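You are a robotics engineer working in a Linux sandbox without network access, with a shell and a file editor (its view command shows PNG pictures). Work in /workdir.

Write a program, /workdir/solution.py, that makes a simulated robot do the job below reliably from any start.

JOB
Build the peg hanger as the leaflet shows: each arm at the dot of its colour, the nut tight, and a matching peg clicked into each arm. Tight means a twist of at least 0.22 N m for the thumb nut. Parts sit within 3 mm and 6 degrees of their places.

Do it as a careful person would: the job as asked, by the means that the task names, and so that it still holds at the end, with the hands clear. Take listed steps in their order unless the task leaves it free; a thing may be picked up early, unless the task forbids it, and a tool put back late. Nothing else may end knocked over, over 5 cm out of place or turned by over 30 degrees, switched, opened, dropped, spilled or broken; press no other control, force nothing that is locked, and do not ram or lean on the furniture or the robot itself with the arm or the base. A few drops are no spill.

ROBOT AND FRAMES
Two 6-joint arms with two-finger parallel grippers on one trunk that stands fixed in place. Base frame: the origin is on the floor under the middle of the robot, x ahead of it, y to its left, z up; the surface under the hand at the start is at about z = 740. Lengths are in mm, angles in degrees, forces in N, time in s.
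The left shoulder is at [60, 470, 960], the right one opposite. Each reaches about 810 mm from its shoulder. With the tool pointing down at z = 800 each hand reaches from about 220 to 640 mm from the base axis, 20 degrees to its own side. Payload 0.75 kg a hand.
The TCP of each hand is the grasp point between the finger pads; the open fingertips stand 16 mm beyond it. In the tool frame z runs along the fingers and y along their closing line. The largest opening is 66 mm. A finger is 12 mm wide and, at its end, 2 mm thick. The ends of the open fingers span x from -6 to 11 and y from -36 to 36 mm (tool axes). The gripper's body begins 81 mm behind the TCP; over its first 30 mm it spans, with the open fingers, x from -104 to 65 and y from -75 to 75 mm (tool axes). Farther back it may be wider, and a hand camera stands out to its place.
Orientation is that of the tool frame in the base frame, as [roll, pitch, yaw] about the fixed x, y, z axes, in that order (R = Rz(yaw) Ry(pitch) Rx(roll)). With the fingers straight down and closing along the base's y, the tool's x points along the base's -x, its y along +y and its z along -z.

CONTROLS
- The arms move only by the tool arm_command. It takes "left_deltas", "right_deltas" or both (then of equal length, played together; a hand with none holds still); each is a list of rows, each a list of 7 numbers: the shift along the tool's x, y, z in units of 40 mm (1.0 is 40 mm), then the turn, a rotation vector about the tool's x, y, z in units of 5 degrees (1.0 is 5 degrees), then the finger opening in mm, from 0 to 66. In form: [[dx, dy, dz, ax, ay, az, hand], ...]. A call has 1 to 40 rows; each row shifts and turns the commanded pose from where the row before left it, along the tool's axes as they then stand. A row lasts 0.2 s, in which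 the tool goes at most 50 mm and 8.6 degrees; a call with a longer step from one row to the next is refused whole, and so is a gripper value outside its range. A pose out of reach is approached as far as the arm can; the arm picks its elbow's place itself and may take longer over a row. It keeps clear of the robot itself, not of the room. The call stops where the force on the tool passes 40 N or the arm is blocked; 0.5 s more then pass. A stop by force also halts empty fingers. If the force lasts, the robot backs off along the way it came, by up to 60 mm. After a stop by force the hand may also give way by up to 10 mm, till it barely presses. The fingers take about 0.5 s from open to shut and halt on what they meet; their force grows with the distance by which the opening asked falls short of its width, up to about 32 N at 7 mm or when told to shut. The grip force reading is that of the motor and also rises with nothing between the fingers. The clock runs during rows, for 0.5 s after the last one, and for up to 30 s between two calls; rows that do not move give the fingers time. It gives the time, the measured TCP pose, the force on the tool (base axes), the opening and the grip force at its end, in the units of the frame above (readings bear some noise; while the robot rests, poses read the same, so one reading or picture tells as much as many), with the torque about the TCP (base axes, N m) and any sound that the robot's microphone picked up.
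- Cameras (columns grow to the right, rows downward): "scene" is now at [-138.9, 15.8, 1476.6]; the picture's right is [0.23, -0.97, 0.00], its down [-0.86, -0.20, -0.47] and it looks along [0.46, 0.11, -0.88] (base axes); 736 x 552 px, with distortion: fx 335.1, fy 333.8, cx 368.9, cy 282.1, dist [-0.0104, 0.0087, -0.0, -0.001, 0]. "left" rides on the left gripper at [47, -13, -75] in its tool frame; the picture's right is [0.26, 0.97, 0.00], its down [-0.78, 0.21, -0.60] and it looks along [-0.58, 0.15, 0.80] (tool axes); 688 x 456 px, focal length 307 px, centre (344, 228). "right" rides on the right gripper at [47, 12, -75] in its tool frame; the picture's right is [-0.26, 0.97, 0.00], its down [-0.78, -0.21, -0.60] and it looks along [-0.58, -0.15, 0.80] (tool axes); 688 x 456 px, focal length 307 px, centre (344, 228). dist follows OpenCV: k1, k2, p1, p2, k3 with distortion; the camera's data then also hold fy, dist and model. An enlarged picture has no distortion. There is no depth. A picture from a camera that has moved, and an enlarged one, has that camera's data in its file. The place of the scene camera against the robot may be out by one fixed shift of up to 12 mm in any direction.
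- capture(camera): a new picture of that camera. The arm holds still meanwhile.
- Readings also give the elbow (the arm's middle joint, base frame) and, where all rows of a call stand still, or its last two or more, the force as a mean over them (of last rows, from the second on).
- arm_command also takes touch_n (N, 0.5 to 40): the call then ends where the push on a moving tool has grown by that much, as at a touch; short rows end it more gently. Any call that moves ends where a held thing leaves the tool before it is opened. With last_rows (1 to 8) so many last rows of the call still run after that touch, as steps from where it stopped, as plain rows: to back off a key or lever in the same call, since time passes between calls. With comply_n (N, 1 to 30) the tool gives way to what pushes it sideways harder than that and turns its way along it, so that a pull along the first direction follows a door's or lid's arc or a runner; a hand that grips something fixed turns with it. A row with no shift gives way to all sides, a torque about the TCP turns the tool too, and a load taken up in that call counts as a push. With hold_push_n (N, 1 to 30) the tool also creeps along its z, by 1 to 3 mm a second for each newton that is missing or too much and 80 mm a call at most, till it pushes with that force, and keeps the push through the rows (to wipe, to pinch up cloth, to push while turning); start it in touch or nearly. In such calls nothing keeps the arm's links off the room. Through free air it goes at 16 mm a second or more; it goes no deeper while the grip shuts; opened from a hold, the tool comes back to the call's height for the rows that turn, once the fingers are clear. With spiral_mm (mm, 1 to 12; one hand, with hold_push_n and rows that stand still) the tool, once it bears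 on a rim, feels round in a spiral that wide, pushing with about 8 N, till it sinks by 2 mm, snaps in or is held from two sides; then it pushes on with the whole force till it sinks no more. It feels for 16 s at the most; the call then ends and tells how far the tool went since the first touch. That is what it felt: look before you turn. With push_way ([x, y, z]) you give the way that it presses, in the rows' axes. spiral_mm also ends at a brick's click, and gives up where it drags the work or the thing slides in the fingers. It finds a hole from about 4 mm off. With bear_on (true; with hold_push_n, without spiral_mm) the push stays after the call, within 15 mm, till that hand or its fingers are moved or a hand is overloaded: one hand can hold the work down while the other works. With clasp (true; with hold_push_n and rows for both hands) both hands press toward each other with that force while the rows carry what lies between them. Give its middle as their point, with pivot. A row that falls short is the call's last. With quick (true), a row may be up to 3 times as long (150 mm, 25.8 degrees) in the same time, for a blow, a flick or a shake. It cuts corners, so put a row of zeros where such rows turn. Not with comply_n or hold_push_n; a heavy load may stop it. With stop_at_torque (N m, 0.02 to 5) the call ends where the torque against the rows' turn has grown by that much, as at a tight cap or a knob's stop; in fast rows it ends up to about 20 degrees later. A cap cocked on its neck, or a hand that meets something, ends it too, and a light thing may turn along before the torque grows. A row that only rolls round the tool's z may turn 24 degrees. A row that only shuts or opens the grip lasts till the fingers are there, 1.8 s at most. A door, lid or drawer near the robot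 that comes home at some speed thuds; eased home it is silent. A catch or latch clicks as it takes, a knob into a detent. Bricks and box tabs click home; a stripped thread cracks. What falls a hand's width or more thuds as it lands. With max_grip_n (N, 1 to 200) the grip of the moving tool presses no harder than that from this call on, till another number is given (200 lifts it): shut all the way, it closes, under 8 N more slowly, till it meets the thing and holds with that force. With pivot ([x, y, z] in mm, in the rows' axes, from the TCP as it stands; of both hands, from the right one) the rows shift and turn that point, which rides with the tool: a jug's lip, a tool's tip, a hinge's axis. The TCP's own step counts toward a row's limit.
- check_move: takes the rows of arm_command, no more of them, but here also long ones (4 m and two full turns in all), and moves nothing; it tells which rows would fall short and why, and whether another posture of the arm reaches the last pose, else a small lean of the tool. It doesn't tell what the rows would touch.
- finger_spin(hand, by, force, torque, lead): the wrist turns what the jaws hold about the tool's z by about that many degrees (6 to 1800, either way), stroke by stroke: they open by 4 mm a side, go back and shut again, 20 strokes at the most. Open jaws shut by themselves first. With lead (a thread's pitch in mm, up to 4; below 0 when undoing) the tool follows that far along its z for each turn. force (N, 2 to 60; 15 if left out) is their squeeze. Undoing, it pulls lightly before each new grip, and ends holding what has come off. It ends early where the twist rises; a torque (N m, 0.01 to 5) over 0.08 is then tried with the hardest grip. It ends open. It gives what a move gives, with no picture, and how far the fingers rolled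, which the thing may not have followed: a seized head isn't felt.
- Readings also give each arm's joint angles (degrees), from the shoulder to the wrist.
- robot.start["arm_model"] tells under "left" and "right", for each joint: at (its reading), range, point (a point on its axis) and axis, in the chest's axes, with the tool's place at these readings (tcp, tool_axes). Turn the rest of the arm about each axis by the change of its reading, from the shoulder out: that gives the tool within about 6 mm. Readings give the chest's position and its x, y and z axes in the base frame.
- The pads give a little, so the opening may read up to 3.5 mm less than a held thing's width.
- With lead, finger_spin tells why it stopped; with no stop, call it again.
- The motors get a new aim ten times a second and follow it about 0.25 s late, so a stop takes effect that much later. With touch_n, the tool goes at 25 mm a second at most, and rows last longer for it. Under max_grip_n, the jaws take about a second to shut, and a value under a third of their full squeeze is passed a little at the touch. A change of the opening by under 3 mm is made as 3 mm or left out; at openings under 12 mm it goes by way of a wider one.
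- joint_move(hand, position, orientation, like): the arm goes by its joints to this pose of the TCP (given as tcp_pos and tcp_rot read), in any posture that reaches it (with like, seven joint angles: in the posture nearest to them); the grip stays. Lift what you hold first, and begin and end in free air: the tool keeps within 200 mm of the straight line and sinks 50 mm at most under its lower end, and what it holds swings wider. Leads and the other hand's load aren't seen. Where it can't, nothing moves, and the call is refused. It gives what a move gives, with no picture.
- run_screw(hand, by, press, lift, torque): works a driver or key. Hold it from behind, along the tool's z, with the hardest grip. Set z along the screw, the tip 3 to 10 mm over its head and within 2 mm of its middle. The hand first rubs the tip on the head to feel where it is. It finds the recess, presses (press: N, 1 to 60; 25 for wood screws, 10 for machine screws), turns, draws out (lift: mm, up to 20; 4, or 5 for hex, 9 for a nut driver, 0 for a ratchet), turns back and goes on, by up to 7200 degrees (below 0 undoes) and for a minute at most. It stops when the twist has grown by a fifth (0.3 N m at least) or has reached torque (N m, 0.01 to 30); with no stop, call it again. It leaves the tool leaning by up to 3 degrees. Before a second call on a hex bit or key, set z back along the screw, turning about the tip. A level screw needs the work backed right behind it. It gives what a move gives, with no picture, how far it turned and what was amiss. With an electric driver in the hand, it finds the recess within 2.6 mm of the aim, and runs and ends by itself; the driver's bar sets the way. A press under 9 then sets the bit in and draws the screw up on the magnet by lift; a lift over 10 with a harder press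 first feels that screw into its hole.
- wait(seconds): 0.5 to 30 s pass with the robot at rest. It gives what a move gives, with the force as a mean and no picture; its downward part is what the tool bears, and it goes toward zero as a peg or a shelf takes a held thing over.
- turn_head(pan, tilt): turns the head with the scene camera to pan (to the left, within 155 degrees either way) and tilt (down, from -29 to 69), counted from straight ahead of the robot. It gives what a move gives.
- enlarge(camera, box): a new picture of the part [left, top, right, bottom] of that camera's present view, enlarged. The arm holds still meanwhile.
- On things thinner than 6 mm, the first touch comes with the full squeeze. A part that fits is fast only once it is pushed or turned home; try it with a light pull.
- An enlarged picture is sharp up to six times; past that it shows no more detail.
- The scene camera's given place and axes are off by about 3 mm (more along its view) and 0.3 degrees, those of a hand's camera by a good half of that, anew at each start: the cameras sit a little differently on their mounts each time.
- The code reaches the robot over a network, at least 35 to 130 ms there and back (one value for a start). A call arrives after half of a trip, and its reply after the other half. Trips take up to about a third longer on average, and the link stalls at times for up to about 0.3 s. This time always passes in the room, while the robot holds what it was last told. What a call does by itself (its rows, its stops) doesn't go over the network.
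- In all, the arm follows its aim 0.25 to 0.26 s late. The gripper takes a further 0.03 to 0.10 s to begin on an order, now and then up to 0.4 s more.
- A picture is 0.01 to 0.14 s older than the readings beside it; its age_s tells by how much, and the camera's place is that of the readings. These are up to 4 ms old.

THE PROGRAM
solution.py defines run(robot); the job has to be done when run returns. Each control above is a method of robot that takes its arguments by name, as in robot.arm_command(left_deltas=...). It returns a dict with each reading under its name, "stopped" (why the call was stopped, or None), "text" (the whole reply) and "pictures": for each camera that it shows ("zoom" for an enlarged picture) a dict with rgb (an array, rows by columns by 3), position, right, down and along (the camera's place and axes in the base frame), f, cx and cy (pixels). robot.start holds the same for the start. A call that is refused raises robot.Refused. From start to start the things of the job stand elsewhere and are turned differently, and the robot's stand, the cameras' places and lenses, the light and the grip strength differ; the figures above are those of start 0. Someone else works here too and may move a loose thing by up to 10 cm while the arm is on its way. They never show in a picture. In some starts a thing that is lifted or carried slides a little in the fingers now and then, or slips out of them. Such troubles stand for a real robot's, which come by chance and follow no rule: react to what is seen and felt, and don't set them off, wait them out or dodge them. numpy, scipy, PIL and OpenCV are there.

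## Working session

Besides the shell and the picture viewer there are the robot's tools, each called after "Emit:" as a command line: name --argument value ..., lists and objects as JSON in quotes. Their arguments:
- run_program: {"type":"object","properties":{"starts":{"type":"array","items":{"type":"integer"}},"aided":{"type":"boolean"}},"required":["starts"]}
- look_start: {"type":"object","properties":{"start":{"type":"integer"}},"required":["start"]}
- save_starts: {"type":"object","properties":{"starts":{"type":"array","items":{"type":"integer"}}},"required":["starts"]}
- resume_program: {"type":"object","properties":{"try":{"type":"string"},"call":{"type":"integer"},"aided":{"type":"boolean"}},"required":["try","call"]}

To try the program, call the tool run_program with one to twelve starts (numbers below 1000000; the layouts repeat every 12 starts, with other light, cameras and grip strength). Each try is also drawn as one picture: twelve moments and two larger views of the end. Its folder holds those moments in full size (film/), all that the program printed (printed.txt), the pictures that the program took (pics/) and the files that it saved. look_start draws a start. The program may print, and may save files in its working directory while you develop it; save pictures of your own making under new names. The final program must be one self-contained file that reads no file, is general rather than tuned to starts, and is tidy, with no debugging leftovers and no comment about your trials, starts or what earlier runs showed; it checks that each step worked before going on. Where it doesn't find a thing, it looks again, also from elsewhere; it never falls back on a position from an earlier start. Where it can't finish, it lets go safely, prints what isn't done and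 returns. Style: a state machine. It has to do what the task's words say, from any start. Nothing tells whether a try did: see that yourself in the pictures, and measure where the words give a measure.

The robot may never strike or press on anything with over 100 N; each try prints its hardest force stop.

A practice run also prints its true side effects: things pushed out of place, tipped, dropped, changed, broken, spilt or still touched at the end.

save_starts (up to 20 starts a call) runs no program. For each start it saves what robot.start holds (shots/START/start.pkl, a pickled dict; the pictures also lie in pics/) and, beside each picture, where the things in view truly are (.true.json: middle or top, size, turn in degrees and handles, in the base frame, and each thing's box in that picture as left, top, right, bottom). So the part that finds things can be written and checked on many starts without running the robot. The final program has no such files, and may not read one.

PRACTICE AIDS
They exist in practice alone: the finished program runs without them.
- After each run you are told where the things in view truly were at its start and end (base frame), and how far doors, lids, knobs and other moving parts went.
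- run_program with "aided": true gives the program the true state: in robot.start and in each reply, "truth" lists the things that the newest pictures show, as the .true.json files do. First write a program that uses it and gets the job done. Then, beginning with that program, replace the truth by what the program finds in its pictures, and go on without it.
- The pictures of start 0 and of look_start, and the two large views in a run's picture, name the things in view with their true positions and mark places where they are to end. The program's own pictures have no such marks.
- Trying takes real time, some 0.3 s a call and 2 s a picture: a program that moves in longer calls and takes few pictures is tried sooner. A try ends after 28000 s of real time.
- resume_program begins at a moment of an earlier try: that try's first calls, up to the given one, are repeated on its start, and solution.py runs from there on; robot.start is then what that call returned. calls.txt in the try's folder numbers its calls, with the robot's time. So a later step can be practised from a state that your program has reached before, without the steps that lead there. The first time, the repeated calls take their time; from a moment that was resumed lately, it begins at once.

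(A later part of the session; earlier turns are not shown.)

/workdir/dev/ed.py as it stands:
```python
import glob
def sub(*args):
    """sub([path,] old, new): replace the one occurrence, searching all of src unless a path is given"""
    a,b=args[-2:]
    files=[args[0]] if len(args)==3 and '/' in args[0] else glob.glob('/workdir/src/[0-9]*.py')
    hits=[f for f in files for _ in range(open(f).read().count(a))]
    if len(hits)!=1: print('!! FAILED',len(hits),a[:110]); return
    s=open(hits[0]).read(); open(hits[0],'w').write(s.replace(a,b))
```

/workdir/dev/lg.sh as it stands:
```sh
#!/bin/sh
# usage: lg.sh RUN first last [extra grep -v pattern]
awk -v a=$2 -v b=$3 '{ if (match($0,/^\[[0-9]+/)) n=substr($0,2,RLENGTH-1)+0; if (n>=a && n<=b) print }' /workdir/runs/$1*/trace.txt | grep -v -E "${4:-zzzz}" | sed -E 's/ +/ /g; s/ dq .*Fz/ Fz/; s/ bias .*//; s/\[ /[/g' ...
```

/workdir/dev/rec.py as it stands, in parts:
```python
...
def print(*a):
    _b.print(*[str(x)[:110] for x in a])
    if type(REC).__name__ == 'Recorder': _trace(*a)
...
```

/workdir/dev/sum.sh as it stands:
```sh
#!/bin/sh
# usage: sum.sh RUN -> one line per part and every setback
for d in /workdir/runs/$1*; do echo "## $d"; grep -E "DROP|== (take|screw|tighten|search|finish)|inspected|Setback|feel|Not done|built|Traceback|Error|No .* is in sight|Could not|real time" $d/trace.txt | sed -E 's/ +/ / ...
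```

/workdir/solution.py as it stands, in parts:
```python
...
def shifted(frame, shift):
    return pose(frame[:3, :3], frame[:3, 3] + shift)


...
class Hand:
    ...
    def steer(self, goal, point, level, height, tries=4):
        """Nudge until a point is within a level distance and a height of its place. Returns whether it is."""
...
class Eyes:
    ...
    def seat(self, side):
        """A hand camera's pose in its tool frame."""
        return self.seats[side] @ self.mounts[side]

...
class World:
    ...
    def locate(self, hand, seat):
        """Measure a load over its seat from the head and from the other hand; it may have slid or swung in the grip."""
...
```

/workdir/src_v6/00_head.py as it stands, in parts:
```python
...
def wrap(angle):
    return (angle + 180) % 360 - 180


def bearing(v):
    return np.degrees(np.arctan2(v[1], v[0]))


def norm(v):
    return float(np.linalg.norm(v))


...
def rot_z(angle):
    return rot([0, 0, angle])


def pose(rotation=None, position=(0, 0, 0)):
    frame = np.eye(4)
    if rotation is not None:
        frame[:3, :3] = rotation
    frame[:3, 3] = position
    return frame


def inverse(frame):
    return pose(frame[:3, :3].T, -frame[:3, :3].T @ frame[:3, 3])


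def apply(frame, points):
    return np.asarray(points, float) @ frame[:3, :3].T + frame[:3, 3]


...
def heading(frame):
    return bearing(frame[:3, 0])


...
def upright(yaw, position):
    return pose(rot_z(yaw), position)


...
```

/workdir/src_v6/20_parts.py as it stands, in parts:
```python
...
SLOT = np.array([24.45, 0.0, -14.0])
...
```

View /workdir/runs/036_start35/film.png

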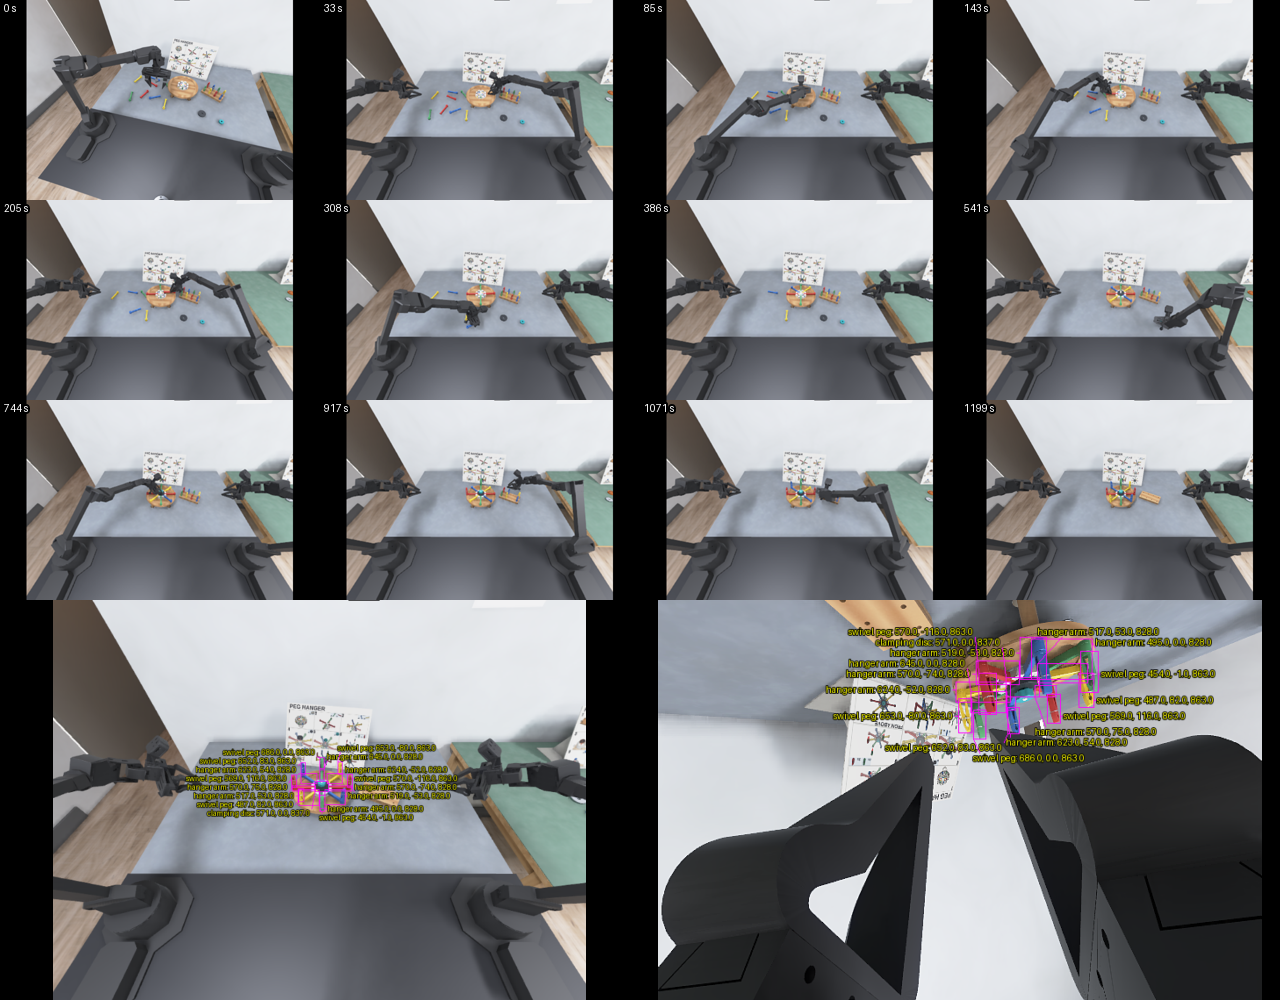

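```bash
cd /workdir && sh dev/lg.sh 036_start35 795 874 "nudge|follow"; sh dev/lg.sh 036_start31 615 645 "follow"
```

```text
[797 1134s 2619r] press 3 [1.4 0.84 5.81 0.16 -0.08 -0.07] dQ [0. -0. 0.45 -0.43 -0.47 0.36] B [-0.04 -0.01 0.2 0.28 -0.28 -0.06] [7. 11.1 7.9] 13.9 
[797 1134s 2619r] == click
[798 1135s 2625r] press 7 [-0.55 -0.92 -0.48 -0.15 0.11 -0.11] dQ [0.03 -0. -0.08 0. 0.47 0.01] B [-0.05 0.06 0.1 0.33 -0.36 -0.14] [-3.7 -5.6 9.2] 13.9 
[799 1136s 2629r] press 11 [-0.63 -0.96 -0.96 -0.18 0.32 0.07] dQ [-0.09 0.08 -0.14 0.7 0.12 -0.72] B [-0.01 0.11 0.09 0.01 -0.54 0.16] [-5.6 -7.9 13.4] 13.9 
[800 1137s 2634r] press 15 [-0.75 -1.23 -1.69 -0.24 0.42 -0.25] dQ [0.06 0.08 -0.08 -0.4 0.2 0.63] B [-0.01 0.15 0.14 -0.13 -0.86 0.17] [-5. -7.1 14.7] 13.9 
[801 1138s 2639r] press 19 [-0.84 -1.47 -2.22 -0.31 0.27 -0.41] dQ [0.09 -0.02 0.17 -0.69 -0.1 0.69] B [-0.05 0.22 0.11 0.05 -1.15 -0.15] [2.9 4.7 19.1] 13.9 
[802 1139s 2643r] press 23 [-1.75 -2.4 -6.2 -0.63 0.49 -0.17] dQ [-0.04 0.2 0.21 0.37 -0.09 -0.53] B [-0.07 0.35 0.07 -0.08 -1.5 -0.05] [5.7 8.6 21.3] 13.9 snap 
[803 1140s 2648r] press 5 [1.75 2.74 -0.32 0.47 -0.35 0.4 ] dQ [-0.08 -0.01 0.8 -0.57 -2.21 0.44] B [-0.02 0.13 0.33 -0.29 -1.2 0.28] [3.6 5.7 11.2] 13.9 
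[804 1140s 2649r] fit s yellow 128 0.0 0 [0. 0. 0. 0. 0. 0.]
[805 1140s 2651r] fit l yellow 128 0.7 62 [-0.58 0.44 -1.33 -0.07 -0.1 0.12]
[806 1140s 2653r] fit r yellow 128 0.96 107 [0.26 -3.83 -1.96 -0.01 0.12 0.4 ]
[806 1140s 2653r] fit s+l+r yellow 132 0.74 128 [-0.27 1.8 1.09 -0.31 0.24 -0.11]
[806 1140s 2653r] located tip [-0.42 -0.07 0.35] turn [-0.88 0.14 0.04] sway 5.04
[807 1142s 2659r] press 0 [0.91 1.32 0.22 0.55 -0.33 0.13] dQ [-0.05 0.01 0.26 -0.19 -0.93 0.21] B [0. 0.12 0.2 -0.19 -0.73 0.17] [-2.2 -4. 0.7] 13.9 
[807 1142s 2660r] == straighten
[808 1142s 2661r] fit s yellow 128 0.0 0 [0. 0. 0. 0. 0. 0.]
[809 1142s 2663r] fit l yellow 128 0.65 56 [-1.05 0.8 -1.36 -0.07 -0.16 -0.26]
[810 1142s 2665r] fit r yellow 128 0.96 112 [0.05 -3.4 -2.1 -0.02 -0.08 0.02]
[810 1142s 2665r] fit s+l+r yellow 132 0.74 129 [-0.34 1.53 -0.13 0.55 -0.13 -0.5 ]
[810 1142s 2665r] located tip [-0.41 -0.03 0.41] turn [-0.95 -0.17 -0.32] sway 5.04
[813 1145s 2676r] fit s yellow 128 0.0 0 [0. 0. 0. 0. 0. 0.]
[814 1145s 2677r] fit l yellow 128 0.62 60 [-1.1 -0.73 -1.47 -0.04 -0.22 0.75]
[815 1145s 2679r] fit r yellow 128 0.94 107 [-0.47 -1.36 -0.1 -0.01 0.38 0.71]
[815 1145s 2679r] fit s+l+r yellow 132 0.35 66 [0.14 -2.74 -0.22 0.66 -0.02 0.04]
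Setback: the yellow peg has slipped in the right hand
[815 1145s 2679r] == recover
[815 1145s 2679r] == let_go
[816 1147s 2683r] fingers 27.0 26.9 [-1.59 -1.33 -2.83 -0.12 0.59 -0.22] 0.09
[819 1152s 2689r] fit s yellow 128 0.9 120 [1.02 -0.05 -0. -0.01 0.01 1.55]
[820 1152s 2690r] fit l yellow 128 0.61 58 [-2.21 1.24 -2.06 0.01 -0.31 -0.1 ]
[821 1152s 2691r] fit r yellow 128 0.97 80 [1.15 -3.18 -0.54 0.05 -0. -0. ]
[821 1152s 2691r] fit s+l+r yellow 132 0.95 236 [-0.29 0.13 -0. -0.26 0.07 1.22]
[821 1152s 2691r] inspected True yellow peg gap -0.0 off 0.31 turn [-0.26 0.08 -0.95]
[821 1152s 2691r] == survey
[823 1152s 2694r] == choose
[823 1152s 2694r] == take blue peg -135 R(0,32 az62 t19 b77) R(0,32 az45 t19 b59)
[825 1156s 2698r] fit r blue 132 0.83 95 [0.06 -0.09 -0.33 -0.01 0.07 0.13]
[832 1163s 2707r] fingers 0 10.9 [0.11 0.23 0.1 0.24 -0.04 0.09] 0.0
[832 1163s 2707r] == insert
[834 1167s 2716r] fit s blue 128 0.96 140 [0.48 -2.09 0. -0. 0. 1.3 ]
[835 1167s 2718r] fit l blue 128 0.64 53 [0.21 0.96 -0.01 -0.02 0.04 -0. ]
[836 1167s 2720r] fit r blue 128 0.88 70 [0.8 -0.42 0.52 -0. -0.01 -0.05]
[836 1167s 2720r] fit s+l+r blue 132 0.83 189 [0.05 0.59 0.59 -0.97 -0.01 -0.36]
[836 1167s 2720r] located tip [0.04 -1.63 27.09] turn [0.13 -1.51 178.65] sway 2.58
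[839 1170s 2728r] fit s blue 128 0.95 128 [0.14 0.08 0. 0. 0. -0.09]
[840 1170s 2730r] fit l blue 128 0.63 52 [0.07 0.98 -0.1 -0.02 -0.01 0.04]
[841 1170s 2731r] fit r blue 128 0.94 52 [0.58 -0.17 0.38 -0.06 -0.01 -0. ]
[841 1170s 2731r] fit s+l+r blue 132 0.75 149 [-0.28 0.11 -0.2 -0.02 -0. 1.42]
[841 1170s 2731r] located tip [-0.11 -0.31 13.79] turn [-0.07 0.06 -178.52] sway 2.63
[847 1176s 2755r] press 3 [1.62 0.44 5.2 -0.04 0.1 -0.31] dQ [-0.05 -0.03 0.52 0.06 -0.81 -0.01] B [-0.09 -0.17 0.23 0.04 -0.52 -0.12] [4.3 3.6 10.6] 10.9 
[847 1176s 2755r] == click
[848 1177s 2760r] press 7 [-0. -0.18 -0.36 0.04 -0.07 -0. ] dQ [0.01 -0.14 0.37 -0.06 -0.41 0.01] B [-0.08 -0.12 0.14 0.04 -0.44 -0.11] [2. 0.7 12. ] 10.9 
[849 1178s 2764r] press 11 [0. -0.23 -0.95 0.05 -0.12 0. ] dQ [0.01 -0.01 0.14 -0.03 -0.19 0.01] B [-0.08 -0.06 0.01 0.06 -0.31 -0.11] [7.3 4.8 17.6] 10.9 
[850 1180s 2769r] press 15 [-0.08 -0.3 -1.06 0.07 -0.14 -0.05] dQ [0.01 -0.03 0.09 -0.02 -0.08 0.07] B [-0.09 0.03 -0.16 0.09 -0.14 -0.14] [1.4 0.1 16.9] 10.9 
[851 1181s 2775r] press 19 [-0.58 -0.7 -1.18 -0.03 -0.02 -0.04] dQ [0. -0. -0.01 -0. 0.17 0. ] B [-0.09 0.12 -0.33 0.12 -0.07 -0.18] [-1.3 -1.2 17.9] 10.9 
[852 1182s 2779r] press 23 [-1.13 -1.5 -1.53 -0.19 0.13 0.25] dQ [-0.06 0.01 -0. 0.12 0.23 -0.4 ] B [-0.07 0.22 -0.47 0.1 -0.14 -0.02] [-0.8 -1.1 19.4] 10.9 
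[853 1183s 2783r] press 26 [-2.14 -3.04 -5.64 -0.68 0.59 0.25] dQ [-0.03 0.44 -0.13 -0.08 0.36 0.01] B [-0.03 0.23 -0.39 0.12 -0.69 0.12] [-3.2 -3.7 20.1] 10.9 snap 
[854 1184s 2787r] press 5 [1.52 1.84 -0.47 0.07 0.06 -0.11] dQ [-0.04 -0.19 0.66 0.29 -1.36 -0.09] B [-0.04 -0. 0.04 0.11 -0.88 0.05] [1.5 1.2 14.5] 10.9 
[855 1184s 2788r] fit s blue 128 0.94 115 [-1.63 0.99 -0.01 0. -0. -0.28]
[856 1184s 2790r] fit l blue 128 0.57 38 [-0.44 0.32 -0.76 -0. -0.1 0.09]
[857 1184s 2791r] fit r blue 128 0.81 48 [0.55 -0.32 -0.23 -0.09 0.01 0.05]
[857 1184s 2791r] fit s+l+r blue 132 0.67 94 [1.34 0.83 0.48 1.3 -1.98 -0.3 ]
[857 1184s 2791r] located tip [-0.18 -0.33 -0.42] turn [3.12 2.2 179.76] sway 2.07
[858 1186s 2796r] press 0 [0.29 0.42 -0.04 0.17 -0.14 0.03] dQ [-0.01 -0.06 0.18 0.08 -0.33 -0.09] B [-0.03 0.03 -0.05 0.06 -0.72 0.09] [-2.2 -2.9 1.7] 10.9 
[858 1186s 2796r] == straighten
[859 1186s 2798r] fit s blue 128 0.96 120 [-0.33 -0.01 -0. 0. -0. -0. ]
[860 1186s 2800r] fit l blue 128 0.57 39 [-0.61 0.42 -0.81 -0. -0.12 0.11]
[861 1186s 2801r] fit r blue 128 0.86 25 [-1.12 0.16 -1.13 0.01 0.03 0.01]
[861 1186s 2801r] fit s+l+r blue 132 0.72 101 [-0.05 -0.19 0.57 -0.1 0.06 -1.09]
[861 1186s 2801r] located tip [-0.25 -0.18 0.09] turn [3.32 2.09 178.7 ] sway 2.08
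[865 1189s 2814r] fit s blue 128 0.98 119 [0.05 0.58 -0. 0. 0. 0.66]
[866 1189s 2815r] fit l blue 128 0.58 38 [-0.61 0.42 -0.9 -0. -0.13 0.12]
[867 1189s 2816r] fit r blue 128 0.83 49 [-0.15 -0.28 -0.64 -0.06 0.03 -0.09]
[867 1189s 2817r] fit s+l+r blue 132 0.7 99 [-0.29 -0.17 -0.22 0.1 0.38 -0.33]
[867 1189s 2817r] located tip [-0.28 -0.23 0.03] turn [2.79 2.51 177.45] sway 0.44
[867 1189s 2817r] == let_go
[868 1192s 2822r] fingers 24.1 23.9 [-0.42 -0.37 -0.11 -0.11 0.2 -0.08] -0.03
[870 1196s 2826r] == check
[871 1196s 2828r] realigned [0.48 0.17 0.18 0.41 0.55 0.23 1. 0.32] sway [1.42 -0.19 -1.26 -0.53 -0.73 -2.19 0.43 -1.24] hub [572.6 2.99] 0.46
[872 1196s 2830r] fit s blue 128 0.97 122 [0.23 0.21 0. 0. 0. 0.04]
[873 1196s 2831r] fit l blue 128 0.54 36 [-0.39 0.4 -0.84 -0. -0.13 0.12]
[874 1196s 2832r] fit r blue 128 0.67 63 [0.57 0.2 -0.16 -0.02 0.03 0.15]
[874 1196s 2832r] fit s+l+r blue 132 0.94 240 [-0.01 -0.05 -0.11 1.11 -1.56 1.08]
[874 1196s 2832r] inspected True blue peg gap -0.11 off 0.27 turn [2.48 1.67 178.26]
[874 1196s 2832r] == choose
[874 1196s 2832r] == review
[874 1196s 2832r] == finish
The peg hanger is built.
real time 2832
[615 841s 1923r] nudge! [1. 3.5 4.52 0.84 -0.11 0.32] Fz 4.1 
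[616 842s 1927r] nudge! [0.88 3.79 5.55 0.89 -0.22 0.29] Fz 6.7 
[617 843s 1931r] press 3 [0.77 2.6 7.22 0.7 -0.08 0.31] dQ [-0.07 0. 0. -0.03 0.25 -0.02] B [0.01 0.15 -0.72 0.14 0.09 -0.01] [-7.5 -7.4 2. ] 13.8 
[618 861s 2016r] feel [1.41 -0.97 -3. 0.6 0.64 2.14] 
[618 861s 2016r] == click
[620 863s 2025r] press 7 [-0.53 -1.2 0.11 0.09 -0.13 -0.05] dQ [0.57 -0.04 -0.29 -1.92 0.42 1.4 ] B [0.01 0.2 -0.39 -0.02 0.25 0.07] [-1.1 -0.7 11.2] 13.8 
[621 864s 2029r] press 11 [-0.57 -1.24 0.07 -0.07 -0.05 0.26] dQ [-0.01 0.19 -0.38 -0.02 0.44 -0.21] B [0.03 0.32 -0.59 -0.03 0.29 0.24] [-4.6 -4.5 11. ] 13.8 
[622 864s 2033r] press 15 [-0.64 -1.27 -0.12 -0.15 0.06 0.24] dQ [-0.01 0.11 -0.18 -0. 0.2 0.06] B [0.05 0.38 -0.69 -0.04 0.21 0.37] [-0.7 -1. 15.2] 13.8 
[623 866s 2038r] press 19 [-0.91 -1.28 -0.71 -0.38 0.36 -0.09] dQ [0.03 0.24 -0.38 -0.11 0.4 0.54] B [0.06 0.35 -0.57 0.02 -0.11 0.22] [-6.3 -6.5 17.5] 13.8 
[624 866s 2044r] press 23 [-0.8 -1.38 -4.61 -0.54 0.36 -0.05] dQ [0.02 0.35 0.08 -0.06 -0.31 -0.08] B [0.05 0.27 -0.35 0.16 -0.54 0.02] [-6. -6.1 17.7] 13.8 snap 
[625 868s 2048r] press 5 [0.51 2.54 -0.31 0.13 0.21 -0.15] dQ [0.01 0.02 0.2 0.47 -0.8 -0.21] B [0.03 0.01 0.11 0.09 -0.74 -0.12] [3.1 3.8 14.1] 13.8 
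[626 868s 2049r] fit s green 128 0.98 54 [-0.57 -0.04 -0.01 0. -0.02 -1.76]
[627 868s 2051r] fit l green 128 0.73 74 [-0.62 2.59 -1.53 -0.02 0.12 -0.14]
[628 868s 2052r] fit r green 128 0.93 94 [-0.01 -1.37 -2.25 -0.01 -0.06 -0.16]
[628 868s 2052r] fit s+l+r green 132 0.7 121 [0.69 0.27 1.08 -0.62 -0.16 0.08]
[628 868s 2052r] located tip [-0.13 0.17 0.51] turn [-0.73 -0.4 4.04] sway 8.19
[629 869s 2058r] press 0 [-0.27 2.36 0.39 0.44 -0.14 -0.07] dQ [0.12 -0.02 0.08 0.24 -0.5 -0.02] B [-0.03 0. 0.05 -0.04 -0.46 -0.1 ] [3.2 5.2 4.4] 13.8 
[629 869s 2058r] == straighten
[630 869s 2059r] fit s green 128 0.98 53 [0.24 -0.01 -0. 0. -0.01 -1.63]
[631 869s 2060r] fit l green 128 0.77 80 [-0.52 2.82 -1.68 -0.03 0.05 -0.06]
[632 869s 2062r] fit r green 128 0.93 95 [0.29 -1.19 -1.87 -0.03 -0.03 -0.17]
[632 869s 2062r] fit s+l+r green 132 0.71 124 [-0.27 -0.59 -0.32 -0.55 -0.05 -0.06]
[632 869s 2062r] located tip [-0.05 -0.25 0.59] turn [-1.72 -0.38 5.53] sway 10.81
[633 870s 2068r] nudge [-0.1 2.91 0.13 0.15 -0.38 0.28] Fz -0.7 
[634 871s 2072r] nudge [-0.23 -0.91 0.2 -0.04 0.16 -0.3 ] Fz -1.8 
[635 872s 2077r] nudge [0.51 -0.76 0.09 0.19 -0.2 0.05] Fz -0.4 
[636 872s 2078r] fit s green 128 0.0 0 [0. 0. 0. 0. 0. 0.]
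[637 872s 2079r] fit l green 128 0.25 35 [0.18 -0.41 0.41 -0.01 -0.12 0.15]
[638 872s 2080r] fit r green 128 0.16 19 [-0.92 0.23 -0.53 -0. 0.02 0.09]
[638 872s 2080r] fit s+l green 132 0.73 81 [-0.58 1.64 -3.93 3.77 -1.17 0.23]
[638 872s 2080r] located tip [-2.51 13.23 -3.29] turn [1.89 -1.18 5.84] sway 10.81
[639 873s 2084r] nudge [-0.76 1.81 0.08 0.02 0.11 0.25] Fz 0.4 
[640 874s 2088r] nudge [-0.26 0.28 -0.07 -0.14 0.22 -0.38] Fz -1.5 
[640 874s 2088r] == let_go
[641 875s 2090r] fingers 27.0 27.0 [2.21 -4.54 -2.75 -0.48 -0.23 -0.25] 0.09
[643 880s 2094r] == check
[644 880s 2096r] realigned [0.25 0.89 0.76 21.65 0.7 0.49 4.75 2.95] sway [3.61 5.12 5.19 5.66 -5.72 5.62 4.46 1.54] hub [520.76 0.46] 1.71
[645 880s 2097r] fit s green 128 0.77 78 [0. -0.07 -0. 0.01 -0. 0.02]
```

```bash
cd /workdir && sh dev/sum.sh 036; cd dev; cat > z16.py <<'EOF'
"""final offsets of the arms' middles from the truth lines of run_program (pasted)"""
import re,sys
from common import *
def report(label,frames):
    frames=sorted(frames,key=lambda f:round(heading(f)/45)%8)
    necks=np.array([apply(f,(12.8,0,0)) for f in frames]); c=necks.mean(0)
    yaw=np.mean([wrap(bearing(n-c)-45*k) for k,n in enumerate(necks)]); hub=upright(yaw,c)
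    off=[apply(inverse(hub@upright(45*k,rot_z(45*k)@(SLOT[0],0,0)))@f,(50.5,0,0))[:2]-(50.5,0) for k,f in enumerate(frames)]
    print(label,'hub',c[:2].round(1),round(yaw,1),'max swing',np.abs([wrap(heading(f)-yaw-45*k) for k,f in enumerate(frames)]).max().round(1),'max offset',np.linalg.norm(off,axis=1).max().round(1))
for line in sys.stdin:
    if line.strip():
        n=[float(x) for x in re.findall(r'-?[\d.]+',line)]
        report(int(n[0]),[upright(y,(a,b,0))@pose(None,(-50.5,0,0)) for a,b,y in np.reshape(n[1:],(8,3))])
EOF
python3 z16.py <<'EOF'
31 521 75 89 467 53 136 595 0 -1 468 -52 -135 520 -74 -91 573 -53 -47 446 0 -179 575 52 43
33 569 -76 -92 623 -53 -44 644 -2 -2 516 -54 -135 571 74 88 518 53 133 494 1 177 623 52 44
35 570 -74 -90 517 53 136 645 0 -1 519 -53 -133 570 75 91 624 -52 -44 495 0 -179 623 54 46
36 520 -24 -91 467 103 137 445 52 180 468 -1 -135 520 125 90 573 -2 -46 595 52 0 573 104 45
EOF
ls ../runs/036_start31
```

```text
## /workdir/runs/036_start31

[31 47s 100r] green arm 0 L(3,12 -137 t57 b60) L(3,12 0 t58 b45)  -> gap -0.13 off 0.05
[54 76s 168r] red arm -90 L(53,7 -14 t0 b90) L(53,7 -100 t0 b89) R(53,7 80 t29 b56) R(53,7 90 t29 b51)
[69 99s 211r] red arm -90 R(53,7 80 t29 b56) R(53,7 90 t29 b51) feel  -> gap -0.01 off 0.72
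[99 132s 295r] red arm 92 L(53,7 0 t30 b76) L(53,7 -87 t29 b54)  -> gap -0.04 off 0.57
[129 162s 363r] green arm -179 L(3,12 -5 t35 b47) L(3,12 -59 t36 b51) R(53,7 120 t29 b96) R(53,7 0 t29 b51)
[143 187s 408r] green arm -179 R(53,7 120 t29 b96) R(53,7 0 t29 b51) feel  -> gap -0.04 off 0.71
[175 236s 552r] yellow arm -44 L(3,12 -39 t40 b98) L(3,12 -43 t40 b49)
Setback: the yellow arm is not where it was
[181 243s 566r] yellow arm -44 L(3,12 -39 t43 b108) L(3,12 -43 t44 b54)  -> gap 0.15 off 0.15
[210 272s 633r] blue arm 45 L(53,7 -87 t0 b84) L(53,7 100 t0 b104) R(3,12 100 t43 b55) R(3,12 45 t43 b54)
[225 298s 682r] blue arm 45 R(3,12 100 t43 b55) R(3,12 45 t43 b54)  -> gap -0.16 off 0.32
[253 325s 746r] blue arm -135 L(53,7 13 t20 b56) L(53,7 -120 t19 b85) R(53,7 59 t19 b65) R(53,7 45 t20 b63)
[267 349s 773r] blue arm -135 R(53,7 59 t19 b65) R(53,7 45 t20 b63) feel  -> gap -0.03 off 0.61
[296 379s 821r] yellow arm 135 L(53,7 175 t19 b65) L(53,7 -44 t19 b64) feel  -> gap -0.03 off 0.29
[330 419s 897r] dark disc 0 L(0,5 -62 t23 b73) L(0,5 -52 t24 b34) feel  -> gap -0.45 off 0.98
[357 454s 961r] teal nut 6 R(1,9 58 t38 b121) R(1,9 43 t38 b56)  -> gap 9.42 off 1.03
[383 479s 1004r] == screw
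[442 681s 1498r] == tighten  -> gap 0.82 off 1.45
[469 710s 1573r] green peg -1 R(0,32 80 t54 b82) R(0,32 36 t54 b37)  -> gap -0.27 off 0.17
[508 744s 1660r] red peg -91 R(0,20 -10 t19 b59) R(0,20 -1 t19 b55)  -> gap -0.47 off 0.28
[548 780s 1749r] red peg 87 R(0,32 80 t69 b96) R(0,32 72 t69 b41)  -> gap 0.04 off 0.13
[596 819s 1871r] green peg 176 R(0,20 -10 t19 b72) R(0,20 85 t20 b54) feel  -> gap 0.36 off 0.2
[647 880s 2099r] yellow peg -44 R(0,20 -10 t38 b94) R(0,20 45 t38 b51)  -> gap -0.18 off 0.09
[694 921s 2226r] blue peg 43 R(0,50 80 t61 b99) R(0,50 42 t61 b28)  -> gap -0.03 off 0.16
[739 959s 2344r] blue peg -136 R(0,32 80 t9 b57) R(0,32 43 t9 b60)  -> gap 0.19 off 0.27
[787 997s 2462r] yellow peg 134 R(0,20 -10 t38 b100) R(0,20 43 t38 b50) feel  -> gap -0.21 off 0.1
[847 1064s 2698r] green peg -177 R(0,20 86 t19 b57)  -> gap 0.01 off 0.37
[869 1084s 2743r] blue peg -132 R(0,32 45 t9 b60)  -> gap 0.07 off 0.12
[891 1103s 2786r] yellow peg -43 R(0,20 46 t38 b50)  -> gap 0.11 off 0.06
[915 1124s 2827r] blue peg 47 L(0,41 -42 t38 b53)  -> gap 0.17 off 0.09
[940 1145s 2872r] == finish
The peg hanger is built.
real time 2872
## /workdir/runs/036_start33

[31 47s 102r] green arm 0 L(53,7 125 t0 b119) L(53,7 -80 t0 b101) R(3,12 100 t58 b62) R(3,12 0 t58 b27)
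[46 71s 144r] green arm 0 R(3,12 100 t58 b62) R(3,12 0 t58 b27)  -> gap -0.07 off 0.47
[72 101s 214r] red arm 90 L(53,7 -85 t40 b66) L(53,7 -89 t40 b36) feel  -> gap -0.08 off 0.51
[104 149s 342r] red arm -89 L(53,7 0 t30 b56) L(53,7 -59 t29 b54) R(53,7 120 t40 b99) R(53,7 91 t40 b36)
[117 173s 385r] red arm -89 R(53,7 120 t40 b99) R(53,7 91 t40 b36)
Setback: the red arm is not where it was
[123 181s 402r] green arm -179 L(53,7 -75 t40 b47) skew40 L(53,7 -100 t40 b57) L(53,7 -100 t40 b57) L(53,7 1 t40 b41)
[135 202s 444r] green arm -179 L(53,7 -100 t40 b57) L(53,7 1 t40 b41)  -> gap -0.07 off 0.43
No red arm is in sight and within reach.
[163 230s 511r] == search
[183 260s 564r] red arm -88 R(91,11 137 t34 b103) R(91,11 74 t34 b56) R(53,7 59 t40 b44) R(53,7 91 t40 b36)
[195 280s 603r] red arm -88 R(53,7 59 t40 b44) R(53,7 91 t40 b36) feel  -> gap -0.1 off 0.54
[232 322s 711r] blue arm 47 L(53,7 -118 t0 b65) L(53,7 20 t0 b66) R(3,12 20 t48 b50) R(3,12 46 t48 b43)
[247 346s 753r] blue arm 47 R(3,12 20 t48 b50) R(3,12 46 t48 b43)  -> gap -0.16 off 0.47
[274 375s 795r] yellow arm -44 L(53,7 -12 t0 b66) L(53,7 19 t0 b102) L(3,12 -160 t49 b59) L(3,12 -43 t49 b42)
[288 395s 815r] yellow arm -44 L(3,12 -160 t49 b59) L(3,12 -43 t49 b42)  -> gap 0.0 off 0.53
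[315 428s 864r] yellow arm 136 L(91,11 16 t35 b48) L(91,11 34 t34 b60) L(53,7 -100 t29 b83) L(53,7 -43 t29 b61)
[329 450s 893r] yellow arm 136 L(53,7 -100 t29 b83) L(53,7 -43 t29 b61)
Setback: the yellow arm is not where it was
[335 460s 905r] yellow arm 136 L(53,7 -114 t20 b74) L(53,7 -43 t19 b47)  -> gap -0.08 off 0.32
[363 490s 951r] blue arm -135 L(53,7 5 t30 b50) L(53,7 -120 t29 b75) R(53,7 59 t29 b68) R(53,7 45 t29 b64)
[377 514s 977r] blue arm -135 R(53,7 59 t29 b68) R(53,7 45 t29 b64)  -> gap -0.04 off 0.69
[405 543s 1025r] dark disc 0 L(0,6 -44 t39 b47) L(0,6 -44 t40 b42)  -> gap -0.04 off 1.26
[431 572s 1075r] teal nut 0 R(1,9 -21 t51 b95) R(1,9 15 t52 b48)  -> gap 9.52 off 0.95
[483 621s 1177r] == screw
[541 848s 1701r] == tighten  -> gap 0.75 off 1.36
[553 860s 1724r] green peg 0 R(0,41 -12 t61 b82) R(0,41 37 t61 b23) feel  -> gap -0.14 off 0.08
[602 922s 1929r] red peg 88 R(0,50 78 t83 b78) R(0,50 58 t83 b39)
Setback: the red peg is not where it was
[608 930s 1939r] red peg 88 R(0,41 -12 t38 b58) R(0,41 59 t38 b73) L(0,20 -120 t69 b62) L(0,20 -1 t69 b76) feel  -> gap -0.27 off 0.07
[660 1007s 2148r] red peg -91 R(0,20 -12 t29 b86) R(0,20 -1 t29 b52) feel  -> gap -0.3 off 0.08
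[710 1068s 2349r] green peg 179 R(0,41 -12 t29 b72) R(0,41 89 t29 b50)  -> gap 0.23 off 0.19
[753 1110s 2468r] blue peg 43 R(0,20 -12 t69 b82) R(0,20 120 t69 b63) L(0,41 -59 t45 b82) L(0,41 -46 t45 b37)  -> gap -0.05 off 0.15
[806 1170s 2606r] yellow peg -47 R(0,41 -12 t45 b86) R(0,41 43 t45 b44)  -> gap 0.47 off 0.29
[848 1212s 2725r] yellow peg 133 R(0,41 -12 t45 b91) R(0,41 43 t46 b47)  -> gap -0.01 off 0.27
[885 1248s 2806r] blue peg -136 R(0,32 78 t19 b75) R(0,32 44 t19 b61) feel  -> gap 0.03 off 0.14
[931 1302s 2981r] == finish
The peg hanger is built.
real time 2981
## /workdir/runs/036_start35

[31 48s 99r] green arm 0 L(53,7 -52 t0 b109) L(53,7 -100 t0 b103) L(3,12 80 t58 b57) L(3,12 0 t58 b26)
[42 69s 138r] green arm 0 L(3,12 80 t58 b57) L(3,12 0 t58 b26) feel  -> gap -0.14 off 0.31
[71 120s 267r] red arm 90 L(53,7 156 t30^ b53) L(53,7 -89 t30^ b32)  -> gap -0.05 off 0.59
[96 150s 335r] red arm -90 L(53,7 45 t0 b38) L(53,7 -59 t0 b74) R(53,7 120 t40 b61) R(53,7 90 t40 b34)
Setback: the red arm is not where it was
[102 160s 352r] red arm -90 L(53,7 61 t30 b69) L(53,7 -60 t29 b56) R(53,7 -60 t40 b67) R(53,7 90 t40 b34)
[116 186s 399r] red arm -90 R(53,7 -60 t40 b67) R(53,7 90 t40 b34) feel  -> gap -0.04 off 0.34
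[146 240s 539r] green arm -179 L(66,7 -4 t30 b39) skew28 L(66,7 -59 t29 b61) R(53,7 120 t40 b76) R(53,7 1 t40 b45)
[159 264s 583r] green arm -179 R(53,7 120 t40 b76) R(53,7 1 t40 b45)  -> gap -0.08 off 0.38
[185 293s 650r] blue arm 45 L(53,7 -146 t0 b80) L(53,7 -60 t0 b76) R(3,12 119 t49 b68) R(3,12 45 t49 b41)
[200 316s 687r] blue arm 45 R(3,12 119 t49 b68) R(3,12 45 t49 b41) feel  -> gap 0.07 off 0.35
[229 352s 777r] yellow arm -45 L(3,12 -21 t48 b100) L(3,12 -44 t48 b43) feel  -> gap -0.04 off 0.87
[258 386s 836r] yellow arm 135 L(53,7 1 t20 b86) L(53,7 -44 t19 b50) feel  -> gap 0.01 off 0.68
[290 429s 913r] blue arm -135 L(91,11 -59 t34 b46) L(91,11 -75 t34 b64) R(53,7 59 t19 b87) R(53,7 45 t19 b46)
[302 453s 940r] blue arm -135 R(53,7 59 t19 b87) R(53,7 45 t19 b46) feel  -> gap -0.18 off 0.72
[336 498s 1025r] dark disc 1 R(0,6 13 t39 b115) R(0,6 23 t40 b36)  -> gap -0.05 off 0.67
[365 531s 1079r] teal nut 10 R(1,9 -14 t38 b132) R(1,9 24 t38 b30) feel  -> gap 9.46 off 0.81
[393 581s 1191r] == screw
[451 768s 1660r] == tighten  -> gap 0.58 off 0.8
[464 782s 1685r] green peg -2 R(0,41 -28 t38 b66) R(0,41 59 t38 b73) L(0,20 -120 t69 b63) L(0,20 -47 t69 b25)  -> gap -0.2 off 0.38
[524 848s 1855r] red peg 88 R(0,20 -28 t69 b81) R(0,20 120 t69 b62) L(0,41 -59 t38 b74) L(0,41 -2 t38 b60)  -> gap -0.13 off 0.07
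[580 911s 2008r] red peg -89 R(0,50 62 t54 b52) R(0,50 90 t54 b48)  -> gap -0.27 off 0.12
[621 948s 2122r] green peg 178 R(0,50 62 t45 b65) R(0,50 -1 t46 b51)  -> gap -0.08 off 0.06
[671 994s 2278r] blue peg 44 R(0,20 -28 t69 b60) R(0,20 120 t69 b62) L(0,41 -59 t45 b83) L(0,41 -46 t45 b41)
Setback: the blue peg is not where it was
[677 1010s 2293r] blue peg 44 R(0,50 62 t38 b55) R(0,50 59 t38 b72) L(0,20 -120 t61 b61) L(0,20 -61 t61 b49)  -> gap -0.28 off 0.14
[731 1064s 2441r] yellow peg -46 R(0,41 -28 t54 b67) R(0,41 43 t54 b50)  -> gap -0.14 off 0.21
[775 1106s 2564r] yellow peg 134 R(0,20 -28 t45 b82) R(0,20 43 t45 b45)
Setback: the yellow peg has slipped in the right hand  -> gap -0.0 off 0.31
[823 1152s 2694r] blue peg -135 R(0,32 62 t19 b77) R(0,32 45 t19 b59)  -> gap -0.11 off 0.27
[874 1196s 2832r] == finish
The peg hanger is built.
real time 2832
## /workdir/runs/036_start36

[31 46s 97r] green arm 0 L(3,12 -71 t48 b53) L(3,12 0 t48 b55)  -> gap -0.08 off 0.2
[57 75s 167r] red arm 90 L(53,7 -162 t19 b55) L(53,7 -89 t19 b54) feel  -> gap -0.04 off 0.78
[89 109s 247r] red arm -91 L(38,7 4 t49 b88) L(38,7 -90 t49 b43)  -> gap -0.15 off 0.47
[115 140s 319r] green arm 179 L(53,7 -29 t9 b109) L(53,7 -1 t9 b49)  -> gap -0.13 off 0.47
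[146 170s 390r] blue arm 45 L(53,7 -119 t0 b88) L(53,7 80 t0 b77) R(3,12 80 t49 b99) R(3,12 45 t49 b41)
[161 196s 437r] blue arm 45 R(3,12 80 t49 b99) R(3,12 45 t49 b41)  -> gap 0.17 off 0.34
[199 229s 525r] yellow arm -45 L(53,7 94 t39 b41) L(53,7 -44 t40 b41) feel  -> gap -0.01 off 0.76
[233 274s 647r] yellow arm 134 L(66,7 0 t30 b99) L(66,7 -45 t29 b88)  -> gap 0.05 off 0.53
[259 302s 717r] blue arm -135 L(53,7 -8 t9 b59) L(53,7 -100 t9 b96) R(53,7 80 t29 b54) R(53,7 44 t29 b60)
[273 325s 757r] blue arm -135 R(53,7 80 t29 b54) R(53,7 44 t29 b60)  -> gap -0.1 off 0.35
[300 351s 795r] dark disc 0 R(0,3 175 t0 b110) R(0,3 55 t0 b74) L(0,5 -65 t24 b68) L(0,5 -45 t24 b51)
[312 370s 815r] dark disc 0 L(0,5 -65 t24 b68) L(0,5 -45 t24 b51) feel  -> gap -0.22 off 0.3
[344 409s 899r] teal nut 0 R(0,9 75 t51 b96) R(0,9 67 t52 b49) feel  -> gap 9.67 off 0.49
[376 445s 968r] == screw
[436 663s 1485r] == tighten  -> gap 0.59 off 0.54
[448 676s 1512r] green peg -2 R(0,41 7 t38 b58) R(0,41 59 t38 b73) L(0,20 -120 t69 b63) L(0,20 -62 t69 b51)  -> gap -0.25 off 0.2
[509 734s 1645r] red peg 86 R(0,41 7 t29 b68) R(0,41 59 t29 b63) L(0,20 -120 t76 b65) L(0,20 -3 t75 b99)
Setback: the red peg sits too askew in the left hand
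[540 786s 1719r] red peg 86 L(0,20 120 t33^ b52) L(0,20 -3 t54 b93)  -> gap -0.04 off 0.17
[589 830s 1869r] red peg -91 R(0,41 7 t38 b38) R(0,41 0 t38 b54)  -> gap -0.12 off 0.28
[630 865s 1969r] green peg -179 R(0,50 98 t54 b36) R(0,50 0 t54 b47)  -> gap 0.1 off 0.29
[673 905s 2071r] blue peg 41 R(0,41 7 t29 b74) R(0,41 59 t29 b63) L(0,20 -120 t76 b65) L(0,20 -78 t75 b59) feel  -> gap 0.1 off 0.28
[725 974s 2284r] yellow peg -46 R(0,41 7 t38 b64) R(0,41 44 t38 b32)  -> gap 0.23 off 0.43
[768 1010s 2395r] yellow peg 132 R(0,41 7 t54 b79) R(0,41 41 t54 b44)  -> gap -0.25 off 0.11
[817 1053s 2539r] blue peg -135 R(0,41 7 t38 b50) R(0,41 52 t38 b79)  -> gap 0.08 off 0.16
[860 1092s 2650r] green peg -2 R(0,50 26 t69 b24)  -> gap -0.16 off 0.24
[882 1113s 2694r] == finish
The peg hanger is built.
real time 2694
31 hub [520.7   0.6] 0.0 max swing 2.0 max offset 2.1
33 hub [569.5  -0.8] 0.2 max swing 3.2 max offset 2.1
35 hub [570.4   0.6] -0.1 max swing 2.1 max offset 1.8
36 hub [520.4  51.3] 0.1 max swing 1.9 max offset 1.3
calls.pkl
calls.txt
film
film.png
log.pkl
pics
printed.txt
solution.py
trace.txt
```

```bash
cd /workdir/dev && cat > e62.py <<'EOF'
from ed import sub
sub('''        for _ in range(2):
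            self.world.locate(hand, seat)
            if norm(seat.sway) < 1.8:
                break
            hand.steer(shifted(hand.frame, seat.sway), hand.tip, 0.7, 1.2, 3)
        return self.let_go
''','''        self.world.locate(hand, seat)
        if norm(seat.sway) > 1.8:
            hand.steer(shifted(hand.frame, seat.sway), hand.tip, 0.7, 1.2, 3)
        return self.let_go
''')
sub('''        """Pick an arm that has swung aside since its peg went in, to bring it back by that peg."""
        for self.seat in self.world.seats:
            if self.seat.kind is Peg and self.seat not in self.reviewed and norm(self.seat.sway) > 3.5:
''','''        """Pick the arm that has swung aside most since its peg went in, to bring it back by that peg."""
        pegs = [seat for seat in self.world.seats if seat.kind is Peg]
        for self.seat in sorted(pegs, key=lambda seat: -norm(seat.sway)):
            if norm(self.seat.sway) > 3.2 and self.reviewed.count(self.seat) < 2:
''')
EOF
python3 e62.py; python3 dry.py 2 0-0 2>&1 | tail; cd ..; cat src/[0-9]*.py > solution.py; python3 -m py_compile solution.py; rm -rf src_v7; cp -r src src_v7; wc -l solution.py; grep -n -i -E "start [0-9]|trial|debug|TODO|open\(|pickle|truth" solution.py; sed -n 1,16p solution.py
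```

```text
layout 2 seed 0 done 18 calls 451 rows 2378 far 0
     skew green arm L(38,7 az-22 t30 b33 w40 c6.5) skew28
     straighten yellow peg [ 3.9  3.9 -0. ] L(0,32 az-45 t9 b60 w62 c0.0)
     straighten yellow peg [ 3.9  3.9 -0. ] L(0,32 az-45 t9 b60 w62 c0.0)
     straighten green peg [-0.  -5.5 -0. ] R(0,41 az37 t54 b34 w23 c2.5)
     straighten green peg [-0.  -5.5 -0. ] R(0,41 az37 t54 b34 w23 c2.5)
     straighten green peg [ 0.   5.5 -0. ] R(0,20 az89 t20 b56 w57 c0.5)
     straighten green peg [ 0.   5.5 -0. ] R(0,20 az89 t19 b56 w57 c0.5)
2265 solution.py
"""Build the peg hanger with two soft arms, guided by model-based vision.

Every part is a few convex bodies whose outlines are fitted to the pictures. The cameras and the arms are calibrated
together on the hub. A planner picks hand and grip for each part, and the state machine `Job` at the end of the file
works through the leaflet: arms, disc, thumb nut, pegs.
"""
import copy
import itertools

import cv2
import numpy as np
from scipy.spatial import ConvexHull
from scipy.spatial.transform import Rotation


# ---------------------------------------------------------------- rigid motions (mm, degrees)
```

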